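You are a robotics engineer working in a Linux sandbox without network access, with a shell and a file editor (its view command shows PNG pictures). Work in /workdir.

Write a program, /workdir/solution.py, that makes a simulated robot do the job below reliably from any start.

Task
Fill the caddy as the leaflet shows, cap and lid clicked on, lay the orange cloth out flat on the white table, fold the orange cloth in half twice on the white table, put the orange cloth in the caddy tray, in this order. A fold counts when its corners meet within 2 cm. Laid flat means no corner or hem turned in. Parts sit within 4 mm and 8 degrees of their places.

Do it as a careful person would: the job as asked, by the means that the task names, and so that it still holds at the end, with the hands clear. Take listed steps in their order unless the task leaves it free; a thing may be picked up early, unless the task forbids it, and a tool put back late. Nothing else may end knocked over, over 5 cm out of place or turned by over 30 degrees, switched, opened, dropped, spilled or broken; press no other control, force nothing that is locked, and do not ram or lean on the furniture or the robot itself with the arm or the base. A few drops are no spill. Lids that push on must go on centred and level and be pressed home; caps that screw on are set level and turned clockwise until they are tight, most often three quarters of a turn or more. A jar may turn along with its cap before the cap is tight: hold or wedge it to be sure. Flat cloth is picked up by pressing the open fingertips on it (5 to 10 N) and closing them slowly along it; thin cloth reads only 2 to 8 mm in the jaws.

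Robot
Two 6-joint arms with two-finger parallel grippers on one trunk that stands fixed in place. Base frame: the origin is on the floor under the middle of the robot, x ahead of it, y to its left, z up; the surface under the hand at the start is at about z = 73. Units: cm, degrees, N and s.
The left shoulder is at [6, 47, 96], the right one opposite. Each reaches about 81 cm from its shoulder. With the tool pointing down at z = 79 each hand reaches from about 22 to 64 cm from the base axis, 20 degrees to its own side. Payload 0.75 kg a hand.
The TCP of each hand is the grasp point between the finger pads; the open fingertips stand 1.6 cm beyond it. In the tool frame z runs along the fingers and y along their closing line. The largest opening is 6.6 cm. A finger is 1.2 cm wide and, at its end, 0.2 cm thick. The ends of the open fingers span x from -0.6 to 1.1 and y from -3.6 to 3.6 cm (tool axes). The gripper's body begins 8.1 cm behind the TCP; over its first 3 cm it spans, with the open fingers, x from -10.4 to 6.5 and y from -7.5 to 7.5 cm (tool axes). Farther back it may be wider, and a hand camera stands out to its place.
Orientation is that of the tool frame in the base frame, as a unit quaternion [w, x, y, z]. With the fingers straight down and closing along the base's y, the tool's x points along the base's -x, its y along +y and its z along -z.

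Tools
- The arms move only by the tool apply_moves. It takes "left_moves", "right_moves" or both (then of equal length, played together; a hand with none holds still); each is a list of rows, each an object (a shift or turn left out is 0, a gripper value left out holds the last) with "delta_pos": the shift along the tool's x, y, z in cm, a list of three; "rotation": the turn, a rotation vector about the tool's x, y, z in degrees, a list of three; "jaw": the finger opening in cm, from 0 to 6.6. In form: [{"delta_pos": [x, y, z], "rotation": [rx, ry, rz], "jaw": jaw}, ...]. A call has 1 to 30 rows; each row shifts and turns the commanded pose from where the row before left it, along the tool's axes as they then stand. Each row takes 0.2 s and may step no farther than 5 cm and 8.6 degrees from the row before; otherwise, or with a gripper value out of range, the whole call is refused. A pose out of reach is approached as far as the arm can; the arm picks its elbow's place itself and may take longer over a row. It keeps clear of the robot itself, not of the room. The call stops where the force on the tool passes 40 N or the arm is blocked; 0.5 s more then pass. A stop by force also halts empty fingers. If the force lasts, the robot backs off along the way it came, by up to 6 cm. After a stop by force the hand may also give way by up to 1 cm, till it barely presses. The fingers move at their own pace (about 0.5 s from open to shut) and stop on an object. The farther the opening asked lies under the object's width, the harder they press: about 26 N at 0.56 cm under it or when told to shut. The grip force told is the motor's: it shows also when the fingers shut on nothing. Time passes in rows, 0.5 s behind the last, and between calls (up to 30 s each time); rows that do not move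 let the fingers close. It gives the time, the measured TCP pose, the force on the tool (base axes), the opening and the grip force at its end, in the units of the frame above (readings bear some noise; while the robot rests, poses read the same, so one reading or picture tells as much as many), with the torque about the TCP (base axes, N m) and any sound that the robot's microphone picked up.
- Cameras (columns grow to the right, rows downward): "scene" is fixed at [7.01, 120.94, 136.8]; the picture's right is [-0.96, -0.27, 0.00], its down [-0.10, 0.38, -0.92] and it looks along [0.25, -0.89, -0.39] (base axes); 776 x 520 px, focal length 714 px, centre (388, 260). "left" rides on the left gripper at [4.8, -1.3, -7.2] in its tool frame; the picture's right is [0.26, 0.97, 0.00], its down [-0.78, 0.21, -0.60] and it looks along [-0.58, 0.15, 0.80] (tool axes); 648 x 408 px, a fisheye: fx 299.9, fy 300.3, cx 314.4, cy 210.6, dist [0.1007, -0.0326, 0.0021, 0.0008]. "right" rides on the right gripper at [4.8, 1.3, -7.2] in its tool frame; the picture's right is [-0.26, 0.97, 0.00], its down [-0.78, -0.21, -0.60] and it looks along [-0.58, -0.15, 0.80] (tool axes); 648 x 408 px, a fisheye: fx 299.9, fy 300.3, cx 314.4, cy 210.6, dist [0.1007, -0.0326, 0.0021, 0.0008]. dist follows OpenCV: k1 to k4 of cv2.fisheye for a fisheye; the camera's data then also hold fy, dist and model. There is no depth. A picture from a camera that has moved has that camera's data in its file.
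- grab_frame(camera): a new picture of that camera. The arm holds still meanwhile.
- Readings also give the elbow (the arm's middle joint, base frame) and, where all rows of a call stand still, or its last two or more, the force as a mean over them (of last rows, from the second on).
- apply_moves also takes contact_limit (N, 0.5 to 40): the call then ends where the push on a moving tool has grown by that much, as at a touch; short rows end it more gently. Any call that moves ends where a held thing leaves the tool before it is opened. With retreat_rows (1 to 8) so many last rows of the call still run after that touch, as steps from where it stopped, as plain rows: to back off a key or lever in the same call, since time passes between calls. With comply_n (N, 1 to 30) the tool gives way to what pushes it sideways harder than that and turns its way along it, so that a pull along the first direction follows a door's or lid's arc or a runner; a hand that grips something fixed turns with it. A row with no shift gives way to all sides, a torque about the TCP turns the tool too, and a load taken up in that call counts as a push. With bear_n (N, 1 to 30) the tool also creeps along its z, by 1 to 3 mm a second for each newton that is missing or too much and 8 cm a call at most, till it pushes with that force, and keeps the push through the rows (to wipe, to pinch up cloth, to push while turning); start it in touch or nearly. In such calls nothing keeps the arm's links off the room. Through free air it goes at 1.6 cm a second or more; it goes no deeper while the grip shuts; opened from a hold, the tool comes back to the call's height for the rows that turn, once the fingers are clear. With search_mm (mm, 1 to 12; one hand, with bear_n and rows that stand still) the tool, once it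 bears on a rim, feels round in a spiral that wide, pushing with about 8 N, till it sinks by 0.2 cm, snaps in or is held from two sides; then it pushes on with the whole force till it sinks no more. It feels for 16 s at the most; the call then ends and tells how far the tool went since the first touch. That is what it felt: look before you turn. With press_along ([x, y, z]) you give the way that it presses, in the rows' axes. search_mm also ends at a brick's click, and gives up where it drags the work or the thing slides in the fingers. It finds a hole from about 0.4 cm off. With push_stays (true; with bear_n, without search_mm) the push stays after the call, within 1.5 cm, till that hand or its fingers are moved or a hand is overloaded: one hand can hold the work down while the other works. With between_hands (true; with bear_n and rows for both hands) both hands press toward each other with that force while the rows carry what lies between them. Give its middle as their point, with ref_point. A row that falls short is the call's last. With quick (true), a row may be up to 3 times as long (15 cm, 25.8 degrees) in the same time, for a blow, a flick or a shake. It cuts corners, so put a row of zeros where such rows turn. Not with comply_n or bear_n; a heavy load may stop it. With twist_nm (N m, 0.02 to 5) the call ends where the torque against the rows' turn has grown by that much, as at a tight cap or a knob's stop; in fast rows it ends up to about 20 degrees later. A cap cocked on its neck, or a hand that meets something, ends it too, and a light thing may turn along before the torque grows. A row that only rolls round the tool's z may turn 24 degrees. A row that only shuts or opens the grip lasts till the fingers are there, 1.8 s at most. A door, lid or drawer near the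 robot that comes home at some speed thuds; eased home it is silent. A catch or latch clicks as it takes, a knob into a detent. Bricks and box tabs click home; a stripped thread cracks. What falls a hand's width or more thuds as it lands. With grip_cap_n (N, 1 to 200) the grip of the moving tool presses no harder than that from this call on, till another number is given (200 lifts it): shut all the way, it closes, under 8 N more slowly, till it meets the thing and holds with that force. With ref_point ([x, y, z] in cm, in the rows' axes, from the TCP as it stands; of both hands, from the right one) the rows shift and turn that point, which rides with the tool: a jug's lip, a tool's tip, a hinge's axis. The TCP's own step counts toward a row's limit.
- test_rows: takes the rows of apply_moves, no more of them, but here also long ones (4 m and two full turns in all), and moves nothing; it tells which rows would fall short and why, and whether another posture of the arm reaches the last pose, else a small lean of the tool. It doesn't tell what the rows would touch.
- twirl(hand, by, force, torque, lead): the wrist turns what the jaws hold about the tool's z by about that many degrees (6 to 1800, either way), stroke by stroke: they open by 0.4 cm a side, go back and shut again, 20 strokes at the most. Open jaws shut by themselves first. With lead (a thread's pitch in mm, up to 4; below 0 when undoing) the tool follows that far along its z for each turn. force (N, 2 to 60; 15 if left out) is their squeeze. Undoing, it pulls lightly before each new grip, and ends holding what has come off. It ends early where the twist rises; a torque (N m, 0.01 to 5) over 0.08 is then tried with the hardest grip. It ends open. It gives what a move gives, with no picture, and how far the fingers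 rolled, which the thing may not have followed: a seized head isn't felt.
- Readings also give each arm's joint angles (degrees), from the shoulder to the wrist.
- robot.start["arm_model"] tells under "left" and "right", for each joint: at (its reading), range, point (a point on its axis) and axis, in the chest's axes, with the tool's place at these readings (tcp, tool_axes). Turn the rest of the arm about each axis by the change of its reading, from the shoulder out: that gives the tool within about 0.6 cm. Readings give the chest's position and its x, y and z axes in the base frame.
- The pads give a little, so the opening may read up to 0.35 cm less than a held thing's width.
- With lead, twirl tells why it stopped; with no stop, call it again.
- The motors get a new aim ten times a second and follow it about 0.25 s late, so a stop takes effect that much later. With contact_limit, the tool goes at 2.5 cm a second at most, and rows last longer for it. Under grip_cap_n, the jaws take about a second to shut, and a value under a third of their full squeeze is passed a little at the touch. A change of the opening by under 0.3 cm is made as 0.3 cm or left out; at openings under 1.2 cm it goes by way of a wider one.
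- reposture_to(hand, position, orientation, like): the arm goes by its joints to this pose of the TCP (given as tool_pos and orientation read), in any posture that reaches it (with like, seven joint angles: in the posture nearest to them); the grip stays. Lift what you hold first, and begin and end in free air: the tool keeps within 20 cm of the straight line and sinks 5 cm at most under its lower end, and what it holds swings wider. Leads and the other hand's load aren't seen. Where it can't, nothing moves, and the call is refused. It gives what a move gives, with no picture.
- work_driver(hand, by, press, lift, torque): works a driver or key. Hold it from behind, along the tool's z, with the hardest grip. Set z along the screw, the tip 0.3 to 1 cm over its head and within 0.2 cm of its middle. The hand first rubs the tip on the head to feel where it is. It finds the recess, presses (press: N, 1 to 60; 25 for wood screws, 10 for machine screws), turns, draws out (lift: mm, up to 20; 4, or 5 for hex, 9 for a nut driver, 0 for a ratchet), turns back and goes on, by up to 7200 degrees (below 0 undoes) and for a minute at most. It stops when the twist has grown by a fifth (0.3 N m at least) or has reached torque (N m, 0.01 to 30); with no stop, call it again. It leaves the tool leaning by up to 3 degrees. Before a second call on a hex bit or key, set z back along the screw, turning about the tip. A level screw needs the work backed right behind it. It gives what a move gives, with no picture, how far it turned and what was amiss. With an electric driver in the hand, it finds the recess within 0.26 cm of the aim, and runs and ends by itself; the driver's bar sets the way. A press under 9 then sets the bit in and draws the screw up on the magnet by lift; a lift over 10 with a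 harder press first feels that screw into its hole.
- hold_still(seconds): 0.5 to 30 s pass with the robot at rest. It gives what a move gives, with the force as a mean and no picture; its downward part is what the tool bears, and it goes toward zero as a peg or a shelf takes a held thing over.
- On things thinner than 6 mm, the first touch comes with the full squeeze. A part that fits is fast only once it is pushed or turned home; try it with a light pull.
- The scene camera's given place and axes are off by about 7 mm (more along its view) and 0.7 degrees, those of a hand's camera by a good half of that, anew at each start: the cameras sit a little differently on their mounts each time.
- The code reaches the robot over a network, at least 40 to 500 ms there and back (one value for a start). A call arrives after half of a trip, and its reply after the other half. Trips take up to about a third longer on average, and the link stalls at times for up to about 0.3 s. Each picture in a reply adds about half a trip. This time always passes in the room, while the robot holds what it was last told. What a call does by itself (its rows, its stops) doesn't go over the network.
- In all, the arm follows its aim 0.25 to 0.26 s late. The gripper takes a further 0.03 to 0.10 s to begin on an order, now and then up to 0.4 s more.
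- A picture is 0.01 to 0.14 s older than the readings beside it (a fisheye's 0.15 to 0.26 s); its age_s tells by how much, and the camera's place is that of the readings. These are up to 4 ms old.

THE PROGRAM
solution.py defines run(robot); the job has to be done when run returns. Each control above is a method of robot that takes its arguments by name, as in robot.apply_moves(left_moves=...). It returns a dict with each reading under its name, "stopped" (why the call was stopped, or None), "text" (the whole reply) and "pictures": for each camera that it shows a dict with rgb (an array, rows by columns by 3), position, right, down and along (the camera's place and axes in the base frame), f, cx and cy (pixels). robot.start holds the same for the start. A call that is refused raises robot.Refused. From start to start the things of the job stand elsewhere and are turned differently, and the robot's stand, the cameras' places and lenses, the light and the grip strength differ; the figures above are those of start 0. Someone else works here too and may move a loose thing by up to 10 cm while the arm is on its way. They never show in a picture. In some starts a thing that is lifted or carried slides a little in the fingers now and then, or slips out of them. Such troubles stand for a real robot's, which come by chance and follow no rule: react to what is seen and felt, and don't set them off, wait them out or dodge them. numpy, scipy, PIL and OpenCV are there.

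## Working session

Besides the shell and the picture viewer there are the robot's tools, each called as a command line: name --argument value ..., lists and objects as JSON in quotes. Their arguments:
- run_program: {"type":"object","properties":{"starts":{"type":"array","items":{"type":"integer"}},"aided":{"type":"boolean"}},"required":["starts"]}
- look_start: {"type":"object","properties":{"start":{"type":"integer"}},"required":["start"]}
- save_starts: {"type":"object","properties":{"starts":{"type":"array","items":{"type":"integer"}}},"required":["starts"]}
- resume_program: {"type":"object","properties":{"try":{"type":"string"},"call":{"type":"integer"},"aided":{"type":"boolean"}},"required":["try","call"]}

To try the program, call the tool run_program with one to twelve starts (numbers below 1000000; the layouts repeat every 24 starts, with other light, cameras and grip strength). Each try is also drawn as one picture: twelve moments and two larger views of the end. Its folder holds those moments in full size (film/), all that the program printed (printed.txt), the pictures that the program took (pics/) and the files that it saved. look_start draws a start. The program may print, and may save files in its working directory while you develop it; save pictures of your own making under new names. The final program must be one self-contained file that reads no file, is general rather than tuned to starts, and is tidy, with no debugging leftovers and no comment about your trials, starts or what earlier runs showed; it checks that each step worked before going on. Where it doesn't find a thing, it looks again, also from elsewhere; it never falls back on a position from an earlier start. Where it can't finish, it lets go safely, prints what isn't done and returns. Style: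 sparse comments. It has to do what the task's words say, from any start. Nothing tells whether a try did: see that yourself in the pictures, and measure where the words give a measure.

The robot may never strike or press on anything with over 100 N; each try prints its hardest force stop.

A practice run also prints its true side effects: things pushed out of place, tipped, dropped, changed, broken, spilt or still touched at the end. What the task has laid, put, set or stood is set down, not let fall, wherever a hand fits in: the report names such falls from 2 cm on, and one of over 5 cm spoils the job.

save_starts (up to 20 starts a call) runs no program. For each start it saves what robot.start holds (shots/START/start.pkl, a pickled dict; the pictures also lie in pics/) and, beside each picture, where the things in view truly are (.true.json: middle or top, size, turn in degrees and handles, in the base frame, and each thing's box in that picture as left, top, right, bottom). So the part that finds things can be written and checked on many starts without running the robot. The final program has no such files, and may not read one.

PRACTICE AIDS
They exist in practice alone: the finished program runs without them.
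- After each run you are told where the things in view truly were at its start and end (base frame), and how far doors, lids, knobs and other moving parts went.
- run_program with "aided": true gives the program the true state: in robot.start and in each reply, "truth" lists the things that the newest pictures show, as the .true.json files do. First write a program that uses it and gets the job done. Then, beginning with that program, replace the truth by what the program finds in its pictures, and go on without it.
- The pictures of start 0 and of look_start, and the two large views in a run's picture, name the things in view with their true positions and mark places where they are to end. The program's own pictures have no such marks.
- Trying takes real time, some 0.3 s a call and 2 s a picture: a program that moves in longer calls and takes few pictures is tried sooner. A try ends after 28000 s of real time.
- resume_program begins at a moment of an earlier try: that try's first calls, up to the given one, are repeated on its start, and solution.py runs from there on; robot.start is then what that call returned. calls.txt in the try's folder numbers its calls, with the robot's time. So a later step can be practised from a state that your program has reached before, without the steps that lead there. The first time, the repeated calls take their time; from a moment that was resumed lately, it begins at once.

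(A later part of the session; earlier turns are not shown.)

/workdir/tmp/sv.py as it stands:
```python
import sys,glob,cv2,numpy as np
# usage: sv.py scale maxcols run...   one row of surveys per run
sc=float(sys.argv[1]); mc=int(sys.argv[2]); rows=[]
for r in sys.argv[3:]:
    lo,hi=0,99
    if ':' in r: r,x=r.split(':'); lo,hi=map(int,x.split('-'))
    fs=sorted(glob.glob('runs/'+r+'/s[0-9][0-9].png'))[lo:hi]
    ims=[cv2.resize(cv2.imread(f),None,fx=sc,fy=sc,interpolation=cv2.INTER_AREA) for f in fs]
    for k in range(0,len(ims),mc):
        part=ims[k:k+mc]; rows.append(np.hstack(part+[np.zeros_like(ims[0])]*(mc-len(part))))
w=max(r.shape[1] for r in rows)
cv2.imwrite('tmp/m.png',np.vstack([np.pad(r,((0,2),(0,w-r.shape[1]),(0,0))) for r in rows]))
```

run_program --starts '[0,2,3,4,5,7,8,9,16,17,21,36]' --aided true

```text
start 0: the program ran to its end; ended at 592 s after 336 calls; force stops 1, the hardest at 40 N; side effects: none; picture: runs/033_start0/film.png
truly, at the start (base frame, cm): screen spray middle [31.5, -15.2, 77.8], turned 131.0 degrees; dust brush middle [28.4, -21.0, 79.1], turned -84.0 degrees; putty tin middle [28.5, -33.4, 74.8], turned -22.0 degrees; spray cap middle [34.3, 11.9, 74.5], turned 134.0 degrees; putty lid middle [36.2, -3.2, 73.6], turned 49.0 degrees; orange cloth middle [53.6, 0.9, 74.7], its own corners [[44.5, 8.4, 74.0], [47.2, 2.6, 73.1], [54.4, -11.3, 73.1], [58.9, 3.6, 75.0]], 30% lying open; white table top [56.8, 28.0, 73.0], turned -90.0 degrees; caddy tray top [45.3, -25.0, 73.6], turned -90.0 degrees; brush stand middle [28.4, -21.0, 74.2], turned -84.0 degrees; cleaning caddy middle [48.2, -25.0, 74.8], turned -90.0 degrees; leaflet middle [77.2, -3.2, 86.3], turned -91.0 degrees; green t-shirt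 middle [50.2, 49.2, 76.5], its own corners (two of the hem, then the upper outer ends) [[52.6, 43.1, 73.1], [47.9, 48.2, 73.1], [51.2, 59.9, 73.1], [54.0, 51.6, 73.1]], the middle of its top edge [52.3, 50.7, 80.7], 17% lying open
truly, at the end (base frame, cm): screen spray middle [57.7, -19.0, 78.4], turned 43.0 degrees; dust brush middle [57.6, -24.9, 79.1], turned -91.0 degrees; putty tin middle [57.7, -30.7, 75.4], turned 45.0 degrees; spray cap middle [57.7, -19.0, 82.3], turned 58.0 degrees; putty lid middle [57.7, -30.7, 77.1], turned 28.0 degrees; orange cloth middle [47.4, 7.1, 73.5], its own corners [[50.0, -10.1, 73.5], [45.9, 11.4, 73.1], [50.0, 21.3, 73.1], [32.3, 4.0, 74.5]], 62% lying open; white table top [56.8, 28.0, 73.0], turned -90.0 degrees; caddy tray top [45.3, -25.0, 73.6], turned -90.0 degrees; brush stand middle [28.5, -21.0, 74.2], turned -84.0 degrees; cleaning caddy middle [48.2, -25.0, 74.8], turned -90.0 degrees

start 2: the program ran to its end; ended at 505 s after 323 calls; force stops 0; side effects: none; picture: runs/033_start2/film.png
truly, at the start (base frame, cm): screen spray middle [43.1, -11.5, 77.8], turned -151.0 degrees; dust brush middle [33.8, -34.1, 79.1], turned -112.0 degrees; putty tin middle [32.3, -24.2, 74.8], turned 30.0 degrees; spray cap middle [30.9, -12.7, 74.5], turned 98.0 degrees; putty lid middle [40.0, 2.9, 73.6], turned -162.0 degrees; orange cloth middle [57.7, -3.4, 74.9], its own corners [[48.7, 0.8, 73.7], [50.6, -4.4, 73.1], [65.1, -11.0, 73.1], [60.6, 4.2, 73.1]], 24% lying open; white table top [61.8, 23.0, 73.0], turned -90.0 degrees; caddy tray top [50.3, -30.0, 73.6], turned -90.0 degrees; brush stand middle [33.8, -34.1, 74.2], turned -112.0 degrees; cleaning caddy middle [53.2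, -30.0, 74.8], turned -90.0 degrees
truly, at the end (base frame, cm): screen spray middle [62.6, -24.0, 78.4], turned 118.0 degrees; dust brush middle [62.6, -30.0, 79.1], turned -90.0 degrees; putty tin middle [62.6, -35.8, 75.4], turned -44.0 degrees; spray cap middle [62.6, -24.0, 82.3], turned 148.0 degrees; putty lid middle [62.6, -35.8, 77.1], turned 174.0 degrees; orange cloth middle [37.3, 10.4, 73.7], its own corners [[32.2, 17.6, 73.9], [29.4, -0.3, 73.1], [31.6, 19.1, 73.1], [33.0, 17.2, 73.2]], 33% lying open; white table top [61.8, 23.0, 73.0], turned -90.0 degrees; caddy tray top [50.3, -30.0, 73.6], turned -90.0 degrees

start 3: the program ran to its end; ended at 663 s after 363 calls; force stops 1, the hardest at 40 N; side effects: none; picture: runs/033_start3/film.png
truly, at the start (base frame, cm): screen spray middle [38.6, -0.6, 77.8], turned -166.0 degrees; dust brush middle [35.6, -30.5, 79.1], turned -90.0 degrees; putty tin middle [36.0, -37.6, 74.8], turned -133.0 degrees; spray cap middle [44.0, -13.2, 74.5], turned -169.0 degrees; putty lid middle [34.1, -23.5, 73.6], turned 7.0 degrees; orange cloth middle [55.2, -5.3, 75.1], its own corners [[46.6, -1.1, 73.1], [49.5, -5.8, 73.1], [62.3, -12.0, 73.1], [53.9, 0.9, 73.1]], 22% lying open; white table top [61.8, 23.0, 73.0], turned -90.0 degrees; caddy tray top [50.3, -30.0, 73.6], turned -90.0 degrees; brush stand middle [35.6, -30.5, 74.2], turned -90.0 degrees; cleaning caddy middle [53.2, -30.0, 74.8], turned -90.0 degrees
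truly, at the end (base frame, cm): screen spray middle [62.7, -24.0, 78.4], turned 91.0 degrees; dust brush middle [62.7, -30.0, 79.1], turned -74.0 degrees; putty tin middle [62.7, -35.8, 75.4], turned 113.0 degrees; spray cap middle [62.7, -24.0, 82.3], turned -166.0 degrees; putty lid middle [62.7, -35.8, 77.1], turned 77.0 degrees; orange cloth middle [54.4, 5.6, 73.7], its own corners [[50.9, 19.3, 75.8], [54.0, -0.7, 73.1], [54.5, -10.4, 74.2], [43.8, 10.4, 73.3]], 35% lying open; white table top [61.8, 23.0, 73.0], turned -90.0 degrees; caddy tray top [50.4, -30.0, 73.6], turned -90.0 degrees; brush stand middle [35.8, -30.4, 74.2], turned -90.0 degrees; cleaning caddy middle [53.3, -30.0, 74.8], turned -90.0 degrees; green t-shirt middle [55.2, 44.1, 76.5], its own corners (two of the hem, then the upper outer ends) [[57.6, 38.1, 73.1], [52.9, 43.2, 73.1], [56.2, 54.9, 73.1], [59.1, 46.6, 73.1]], the middle of its top edge [57.4, 45.7, 80.7], 17% lying open

start 4: the program ran to its end; ended at 706 s after 382 calls; force stops 1, the hardest at 40 N; side effects: none; picture: runs/033_start4/film.png
truly, at the start (base frame, cm): screen spray middle [33.1, -2.9, 77.8], turned 67.0 degrees; dust brush middle [31.0, -20.8, 79.1], turned -72.0 degrees; putty tin middle [29.4, -28.5, 74.8], turned -75.0 degrees; spray cap middle [38.6, 3.6, 74.5], turned 68.0 degrees; putty lid middle [30.3, -11.4, 73.6], turned 38.0 degrees; orange cloth middle [48.9, 9.7, 74.8], its own corners [[38.5, 13.6, 73.6], [43.1, 8.2, 73.1], [56.1, 2.9, 73.1], [51.9, 17.5, 74.5]], 26% lying open; white table top [56.8, 33.0, 73.0], turned -90.0 degrees; caddy tray top [45.3, -20.0, 73.6], turned -90.0 degrees; brush stand middle [31.0, -20.8, 74.2], turned -72.0 degrees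; cleaning caddy middle [48.2, -20.0, 74.8], turned -90.0 degrees; leaflet middle [74.0, -4.1, 86.3], turned -90.0 degrees
truly, at the end (base frame, cm): screen spray middle [50.9, -9.9, 78.4], turned -21.0 degrees; dust brush middle [44.9, -9.4, 79.1], turned 172.0 degrees; putty tin middle [39.3, -8.9, 76.1], turned 89.0 degrees; spray cap middle [50.9, -9.9, 82.3], turned -26.0 degrees; putty lid middle [39.8, -8.4, 77.6], turned -78.0 degrees; orange cloth middle [38.8, 18.3, 74.6], its own corners [[41.4, 5.9, 74.4], [40.0, 11.4, 77.8], [38.4, 33.6, 73.1], [39.4, 17.4, 73.6]], 31% lying open; white table top [56.8, 33.0, 73.0], turned -90.0 degrees; caddy tray top [45.9, 2.8, 73.6], turned 176.0 degrees; brush stand middle [28.0, -17.4, 74.2], turned -20.0 degrees; cleaning caddy middle [45.7, -0.1, 74.8], turned 176.0 degrees

start 5: the program ran to its end; ended at 658 s after 345 calls; force stops 2, the hardest at 40 N; side effects: none; picture: runs/033_start5/film.png
truly, at the start (base frame, cm): screen spray middle [35.6, -4.5, 77.8], turned 3.0 degrees; dust brush middle [29.7, -16.1, 79.1], turned -90.0 degrees; putty tin middle [29.3, -27.2, 74.8], turned -111.0 degrees; spray cap middle [36.2, 15.4, 74.5], turned -96.0 degrees; putty lid middle [33.2, 5.5, 73.6], turned 2.0 degrees; orange cloth middle [52.7, 2.6, 74.3], its own corners [[44.3, 9.6, 73.2], [45.3, 2.9, 73.1], [56.2, -6.5, 73.1], [57.3, 7.2, 74.5]], 30% lying open; white table top [56.8, 33.0, 73.0], turned -90.0 degrees; caddy tray top [45.3, -20.0, 73.6], turned -90.0 degrees; brush stand middle [29.7, -16.1, 74.2], turned -90.0 degrees; cleaning caddy middle [48.2, -20.0, 74.8], turned -90.0 degrees
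truly, at the end (base frame, cm): screen spray middle [57.6, -14.0, 78.4], turned -86.0 degrees; dust brush middle [57.7, -20.0, 79.1], turned -90.0 degrees; putty tin middle [57.7, -25.8, 75.4], turned -39.0 degrees; spray cap middle [57.6, -14.0, 82.3], turned -165.0 degrees; putty lid middle [57.7, -25.8, 77.1], turned 29.0 degrees; orange cloth middle [49.0, 11.0, 73.7], its own corners [[60.1, 21.1, 74.3], [38.0, 8.7, 73.1], [52.2, -1.6, 73.1], [37.2, 14.2, 73.4]], 44% lying open; white table top [56.8, 33.0, 73.0], turned -90.0 degrees; caddy tray top [45.3, -20.0, 73.6], turned -90.0 degrees; brush stand middle [29.7, -16.2, 74.2], turned -91.0 degrees; cleaning caddy middle [48.2, -20.0, 74.8], turned -90.0 degrees

start 7: the program ran to its end; ended at 660 s after 277 calls; force stops 0; side effects: none; picture: runs/033_start7/film.png
truly, at the start (base frame, cm): screen spray middle [38.8, -2.5, 77.8], turned 122.0 degrees; dust brush middle [30.2, -44.2, 79.1], turned -100.0 degrees; putty tin middle [34.1, -26.0, 74.8], turned -35.0 degrees; spray cap middle [29.4, -38.5, 74.5], turned 106.0 degrees; putty lid middle [31.4, -15.3, 73.6], turned 161.0 degrees; orange cloth middle [52.0, -16.9, 74.4], its own corners [[41.6, -10.9, 73.6], [46.9, -16.3, 73.1], [56.1, -26.4, 73.1], [56.2, -12.1, 75.6]], 31% lying open; white table top [56.8, 13.0, 73.0], turned -90.0 degrees; caddy tray top [45.3, -40.0, 73.6], turned -90.0 degrees; brush stand middle [30.2, -44.2, 74.2], turned -100.0 degrees; cleaning caddy middle [48.2, -40.0, 74.8], turned -90.0 degrees; green t-shirt middle [50.2, 34.1, 76.5], its own corners (two of the hem, then the upper outer ends) [[52.6, 28.1, 73.1], [47.9, 33.2, 73.1], [51.2, 44.9, 73.1], [54.1, 36.6, 73.1]],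 the middle of its top edge [52.4, 35.7, 80.7], 17% lying open
truly, at the end (base frame, cm): screen spray middle [57.7, -34.0, 78.4], turned 17.0 degrees; dust brush middle [57.7, -40.0, 79.1], turned -71.0 degrees; putty tin middle [57.7, -45.8, 75.4], turned -77.0 degrees; spray cap middle [57.7, -34.0, 82.3], turned -111.0 degrees; putty lid middle [57.7, -45.8, 77.1], turned 140.0 degrees; orange cloth middle [43.3, -39.7, 75.4], its own corners [[40.2, -40.7, 75.0], [49.8, -36.8, 77.8], [44.2, -29.3, 73.1], [43.0, -36.6, 73.6]], 25% lying open; white table top [56.8, 13.0, 73.0], turned -90.0 degrees; caddy tray top [45.4, -40.0, 73.6], turned -90.0 degrees; cleaning caddy middle [48.3, -40.0, 74.8], turned -90.0 degrees; brush stand middle [30.3, -44.1, 74.2], turned -101.0 degrees

start 8: the program ran to its end; ended at 546 s after 327 calls; force stops 1, the hardest at 40 N; side effects: none; picture: runs/033_start8/film.png
truly, at the start (base frame, cm): screen spray middle [36.0, -15.1, 77.8], turned -90.0 degrees; dust brush middle [31.0, -26.5, 79.1], turned -110.0 degrees; putty tin middle [29.6, -39.0, 74.8], turned 111.0 degrees; spray cap middle [37.9, -7.1, 74.5], turned 15.0 degrees; putty lid middle [38.1, 3.7, 73.6], turned 43.0 degrees; orange cloth middle [56.6, -7.7, 75.1], its own corners [[50.1, -0.4, 74.7], [52.1, -8.1, 73.1], [61.4, -16.4, 73.1], [57.6, -4.0, 73.0]], 21% lying open; white table top [56.8, 23.0, 73.0], turned -90.0 degrees; caddy tray top [45.3, -30.0, 73.6], turned -90.0 degrees; brush stand middle [31.0, -26.5, 74.2], turned -110.0 degrees; cleaning caddy middle [48.2, -30.0, 74.8], turned -90.0 degrees; leaflet middle [74.5, -11.1, 86.3], turned -84.0 degrees
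truly, at the end (base frame, cm): screen spray middle [57.5, -24.0, 78.4], turned -180.0 degrees; dust brush middle [57.6, -29.9, 79.1], turned -119.0 degrees; putty tin middle [57.6, -35.8, 75.4], turned -137.0 degrees; spray cap middle [57.5, -24.0, 82.3], turned -5.0 degrees; putty lid middle [57.6, -35.8, 77.1], turned 17.0 degrees; orange cloth middle [51.5, 8.0, 74.1], its own corners [[39.3, 10.3, 73.1], [50.8, -4.4, 73.2], [49.7, 14.9, 73.8], [53.5, 14.2, 73.0]], 34% lying open; white table top [56.8, 23.0, 73.0], turned -90.0 degrees; caddy tray top [45.3, -30.0, 73.6], turned -90.0 degrees; brush stand middle [31.0, -26.5, 74.2], turned -110.0 degrees; cleaning caddy middle [48.2, -30.0, 74.8], turned -90.0 degrees; green t-shirt middle [50.2, 44.1, 76.5], its own corners (two of the hem, then the upper outer ends) [[52.6, 38.1, 73.1], [47.9, 43.2, 73.1], [51.2, 54.9, 73.1], [54.1, 46.6, 73.1]], the middle of its top edge [52.4, 45.7, 80.7], 17% lying open

start 9: the program ran to its end; ended at 627 s after 298 calls; force stops 0; side effects: none; picture: runs/033_start9/film.png
truly, at the start (base frame, cm): screen spray middle [31.4, -27.0, 77.8], turned -32.0 degrees; dust brush middle [28.9, -36.9, 79.1], turned -80.0 degrees; putty tin middle [30.3, -44.1, 74.8], turned -168.0 degrees; spray cap middle [33.3, 2.5, 74.5], turned -54.0 degrees; putty lid middle [35.8, -19.7, 73.6], turned -5.0 degrees; orange cloth middle [53.0, -12.6, 75.1], its own corners [[47.0, -4.6, 73.4], [48.3, -11.4, 73.1], [56.7, -22.2, 73.1], [53.6, -8.9, 73.1]], 20% lying open; white table top [56.8, 18.0, 73.0], turned -90.0 degrees; caddy tray top [45.3, -35.0, 73.6], turned -90.0 degrees; brush stand middle [28.9, -36.9, 74.2], turned -80.0 degrees; cleaning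 caddy middle [48.2, -35.0, 74.8], turned -90.0 degrees; green t-shirt middle [50.2, 39.1, 76.5], its own corners (two of the hem, then the upper outer ends) [[52.6, 33.1, 73.1], [47.9, 38.2, 73.1], [51.2, 49.9, 73.1], [54.1, 41.6, 73.1]], the middle of its top edge [52.4, 40.7, 80.7], 17% lying open
truly, at the end (base frame, cm): screen spray middle [57.7, -29.0, 78.4], turned -117.0 degrees; dust brush middle [57.7, -34.9, 79.1], turned 22.0 degrees; putty tin middle [57.8, -40.8, 75.4], turned 71.0 degrees; spray cap middle [57.7, -29.0, 82.3], turned -52.0 degrees; putty lid middle [57.8, -40.8, 77.1], turned 44.0 degrees; orange cloth middle [48.7, 4.4, 73.5], its own corners [[44.2, 12.4, 74.3], [37.0, -4.2, 73.1], [51.2, -11.6, 73.8], [42.5, 9.5, 74.0]], 50% lying open; white table top [56.8, 18.0, 73.0], turned -90.0 degrees; caddy tray top [45.4, -35.0, 73.6], turned -90.0 degrees; green t-shirt middle [50.2, 39.1, 76.5], its own corners (two of the hem, then the upper outer ends) [[52.6, 33.1, 73.1], [47.9, 38.2, 73.1], [51.2, 49.9, 73.1], [54.1, 41.6, 73.1]], the middle of its top edge [52.4, 40.7, 80.7], 17% lying open

start 16: the program ran to its end; ended at 520 s after 298 calls; force stops 0; side effects: none; picture: runs/033_start16/film.png
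truly, at the start (base frame, cm): screen spray middle [39.3, -8.4, 77.8], turned 169.0 degrees; dust brush middle [29.3, -40.8, 79.1], turned -86.0 degrees; putty tin middle [28.6, -49.4, 74.8], turned 105.0 degrees; spray cap middle [35.4, -26.9, 74.5], turned -126.0 degrees; putty lid middle [33.4, -14.6, 73.6], turned 94.0 degrees; orange cloth middle [52.8, -12.6, 74.7], its own corners [[43.6, -7.6, 73.1], [46.2, -14.8, 73.1], [59.7, -20.9, 73.1], [50.9, -5.0, 73.1]], 25% lying open; white table top [56.8, 13.0, 73.0], turned -90.0 degrees; caddy tray top [45.3, -40.0, 73.6], turned -90.0 degrees; brush stand middle [29.3, -40.8, 74.2], turned -86.0 degrees; cleaning caddy middle [48.2, -40.0, 74.8], turned -90.0 degrees; leaflet middle [74.4, -22.7, 86.3], turned -92.0 degrees
truly, at the end (base frame, cm): screen spray middle [57.5, -34.1, 78.4], turned 63.0 degrees; dust brush middle [57.7, -40.1, 79.1], turned 19.0 degrees; putty tin middle [57.7, -45.8, 75.4], turned 2.0 degrees; spray cap middle [57.5, -34.1, 82.3], turned -179.0 degrees; putty lid middle [57.7, -45.8, 77.1], turned 121.0 degrees; orange cloth middle [42.8, -39.2, 74.2], its own corners [[35.7, -33.9, 75.7], [37.0, -32.0, 73.7], [36.3, -34.8, 73.7], [36.6, -33.9, 73.7]], 26% lying open; white table top [56.8, 13.0, 73.0], turned -90.0 degrees; caddy tray top [45.3, -40.1, 73.6], turned -90.0 degrees; brush stand middle [29.4, -40.7, 74.2], turned -86.0 degrees; cleaning caddy middle [48.2, -40.1, 74.8], turned -90.0 degrees; green t-shirt middle [50.2, 34.1, 76.5], its own corners (two of the hem, then the upper outer ends) [[52.6, 28.1, 73.1], [47.9, 33.2, 73.1], [51.2, 44.9, 73.1], [54.1, 36.6, 73.1]], the middle of its top edge [52.4, 35.7, 80.7], 17% lying open; folded green t-shirt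 middle [43.3, 66.2, 76.1], turned -89.0 degrees; folded green t-shirt middle [44.1, 66.7, 74.0], turned -91.0 degrees; leaflet middle [74.4, -22.7, 86.3], turned -92.0 degrees

start 17: the program ran to its end; ended at 727 s after 365 calls; force stops 1, the hardest at 40 N; side effects: none; picture: runs/033_start17/film.png
truly, at the start (base frame, cm): screen spray middle [35.5, 5.0, 77.8], turned 71.0 degrees; dust brush middle [30.3, -19.3, 79.1], turned -77.0 degrees; putty tin middle [29.9, -28.9, 74.8], turned -161.0 degrees; spray cap middle [34.7, 15.0, 74.5], turned 107.0 degrees; putty lid middle [33.6, -2.0, 73.6], turned 162.0 degrees; orange cloth middle [51.4, 8.1, 74.5], its own corners [[43.4, 16.3, 73.6], [45.6, 10.0, 73.0], [54.4, -1.9, 73.1], [63.0, 13.5, 75.6]], 33% lying open; white table top [56.8, 33.0, 73.0], turned -90.0 degrees; caddy tray top [45.3, -20.0, 73.6], turned -90.0 degrees; brush stand middle [30.3, -19.3, 74.2], turned -77.0 degrees; cleaning caddy middle [48.2, -20.0, 74.8], turned -90.0 degrees; leaflet middle [76.3, -1.2, 86.3], turned -96.0 degrees
truly, at the end (base frame, cm): screen spray middle [57.4, -14.0, 78.4], turned -16.0 degrees; dust brush middle [57.5, -20.1, 79.1], turned -92.0 degrees; putty tin middle [57.5, -25.8, 75.4], turned 94.0 degrees; spray cap middle [57.4, -14.0, 82.3], turned 33.0 degrees; putty lid middle [57.5, -25.8, 77.1], turned 13.0 degrees; orange cloth middle [49.9, 5.7, 73.9], its own corners [[52.6, 19.1, 73.1], [48.8, -0.9, 74.5], [36.5, 0.6, 73.1], [48.6, -4.1, 74.3]], 30% lying open; white table top [56.8, 33.0, 73.0], turned -90.0 degrees; caddy tray top [45.1, -20.1, 73.6], turned -90.0 degrees; brush stand middle [30.5, -19.2, 74.2], turned -77.0 degrees; cleaning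 caddy middle [48.0, -20.1, 74.8], turned -90.0 degrees

start 21: the program ran to its end; ended at 669 s after 323 calls; force stops 0; side effects: care spray on the floor; care cap on the floor; care lid on the floor; picture: runs/033_start21/film.png
truly, at the start (base frame, cm): screen spray middle [34.6, -0.1, 77.8], turned -84.0 degrees; dust brush middle [33.3, -26.4, 79.1], turned -104.0 degrees; putty tin middle [34.8, -40.8, 74.8], turned -117.0 degrees; spray cap middle [32.5, -12.5, 74.5], turned 121.0 degrees; putty lid middle [43.0, -12.1, 73.6], turned 110.0 degrees; orange cloth middle [60.8, -4.2, 74.8], its own corners [[52.2, 2.0, 73.1], [57.0, -2.6, 73.1], [68.1, -11.3, 74.8], [60.5, 4.2, 73.1]], 22% lying open; white table top [61.8, 23.0, 73.0], turned -90.0 degrees; caddy tray top [50.3, -30.0, 73.6], turned -90.0 degrees; cleaning caddy middle [53.2, -30.0, 74.8], turned -90.0 degrees; brush stand middle [33.3, -26.4, 74.2], turned -104.0 degrees; leaflet middle [79.0, -15.5, 86.3], turned -86.0 degrees
truly, at the end (base frame, cm): dust brush middle [33.3, -26.4, 79.1], turned -104.0 degrees; putty tin middle [63.0, -35.7, 75.4], turned -52.0 degrees; putty lid middle [-3.5, -52.4, 0.6], turned -77.0 degrees; orange cloth middle [53.1, 6.3, 73.8], its own corners [[39.6, 8.7, 73.1], [53.8, 14.7, 74.8], [53.5, 7.2, 73.1], [56.2, -9.9, 75.4]], 43% lying open; white table top [61.8, 23.0, 73.0], turned -90.0 degrees; caddy tray top [50.9, -29.6, 73.6], turned -91.0 degrees; brush stand middle [33.3, -26.4, 74.2], turned -104.0 degrees; cleaning caddy middle [53.8, -29.7, 74.8], turned -91.0 degrees; green t-shirt middle [55.2, 44.1, 76.5], its own corners (two of the hem, then the upper outer ends) [[57.6, 38.1, 73.1], [52.9, 43.2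, 73.1], [56.2, 54.9, 73.1], [59.1, 46.6, 73.1]], the middle of its top edge [57.4, 45.7, 80.7], 17% lying open

start 36: the program ran to its end; ended at 646 s after 317 calls; force stops 0; side effects: none; picture: runs/033_start36/film.png
truly, at the start (base frame, cm): screen spray middle [38.3, -9.0, 77.8], turned -18.0 degrees; dust brush middle [36.1, -21.4, 79.1], turned -97.0 degrees; putty tin middle [33.4, -35.0, 74.8], turned -95.0 degrees; spray cap middle [31.5, -5.2, 74.5], turned 30.0 degrees; putty lid middle [45.5, 15.8, 73.6], turned -120.0 degrees; orange cloth middle [57.5, 1.3, 74.6], its own corners [[47.2, 5.9, 73.7], [52.1, 1.4, 73.1], [64.2, -5.7, 73.1], [62.7, 6.2, 76.8]], 26% lying open; white table top [61.8, 28.0, 73.0], turned -90.0 degrees; caddy tray top [50.3, -25.0, 73.6], turned -90.0 degrees; brush stand middle [36.1, -21.4, 74.2], turned -97.0 degrees; cleaning caddy middle [53.2, -25.0, 74.8], turned -90.0 degrees
truly, at the end (base frame, cm): screen spray middle [62.6, -19.0, 78.4], turned -91.0 degrees; dust brush middle [62.7, -25.0, 79.1], turned -92.0 degrees; putty tin middle [62.6, -30.8, 75.4], turned -35.0 degrees; spray cap middle [62.6, -19.0, 82.3], turned -9.0 degrees; putty lid middle [62.6, -30.8, 77.1], turned -47.0 degrees; orange cloth middle [46.4, 14.9, 74.6], its own corners [[47.4, 13.3, 73.1], [46.7, 25.9, 74.3], [48.5, 15.1, 73.3], [44.7, 1.9, 74.4]], 29% lying open; white table top [61.8, 28.0, 73.0], turned -90.0 degrees; caddy tray top [50.3, -25.0, 73.6], turned -90.0 degrees; brush stand middle [36.2, -21.6, 74.2], turned -98.0 degrees; green t-shirt middle [55.2, 49.1, 76.5], its own corners (two of the hem, then the upper outer ends) [[57.6, 43.1, 73.1], [52.9, 48.2, 73.1], [56.2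, 59.9, 73.1], [59.1, 51.6, 73.1]], the middle of its top edge [57.4, 50.7, 80.7], 17% lying open; cleaning caddy middle [53.2, -25.0, 74.8], turned -90.0 degrees
```

```bash
cd /workdir && python3 tmp/sv.py 0.62 10 033_start0:0-10 033_start2:0-10 033_start3:0-10 033_start4:0-10 033_start5:0-10 033_start7:0-10 033_start8:0-10 033_start9:0-10 033_start16:0-10 033_start17:0-10 033_start36:0-10
```

```text
(no output)
```

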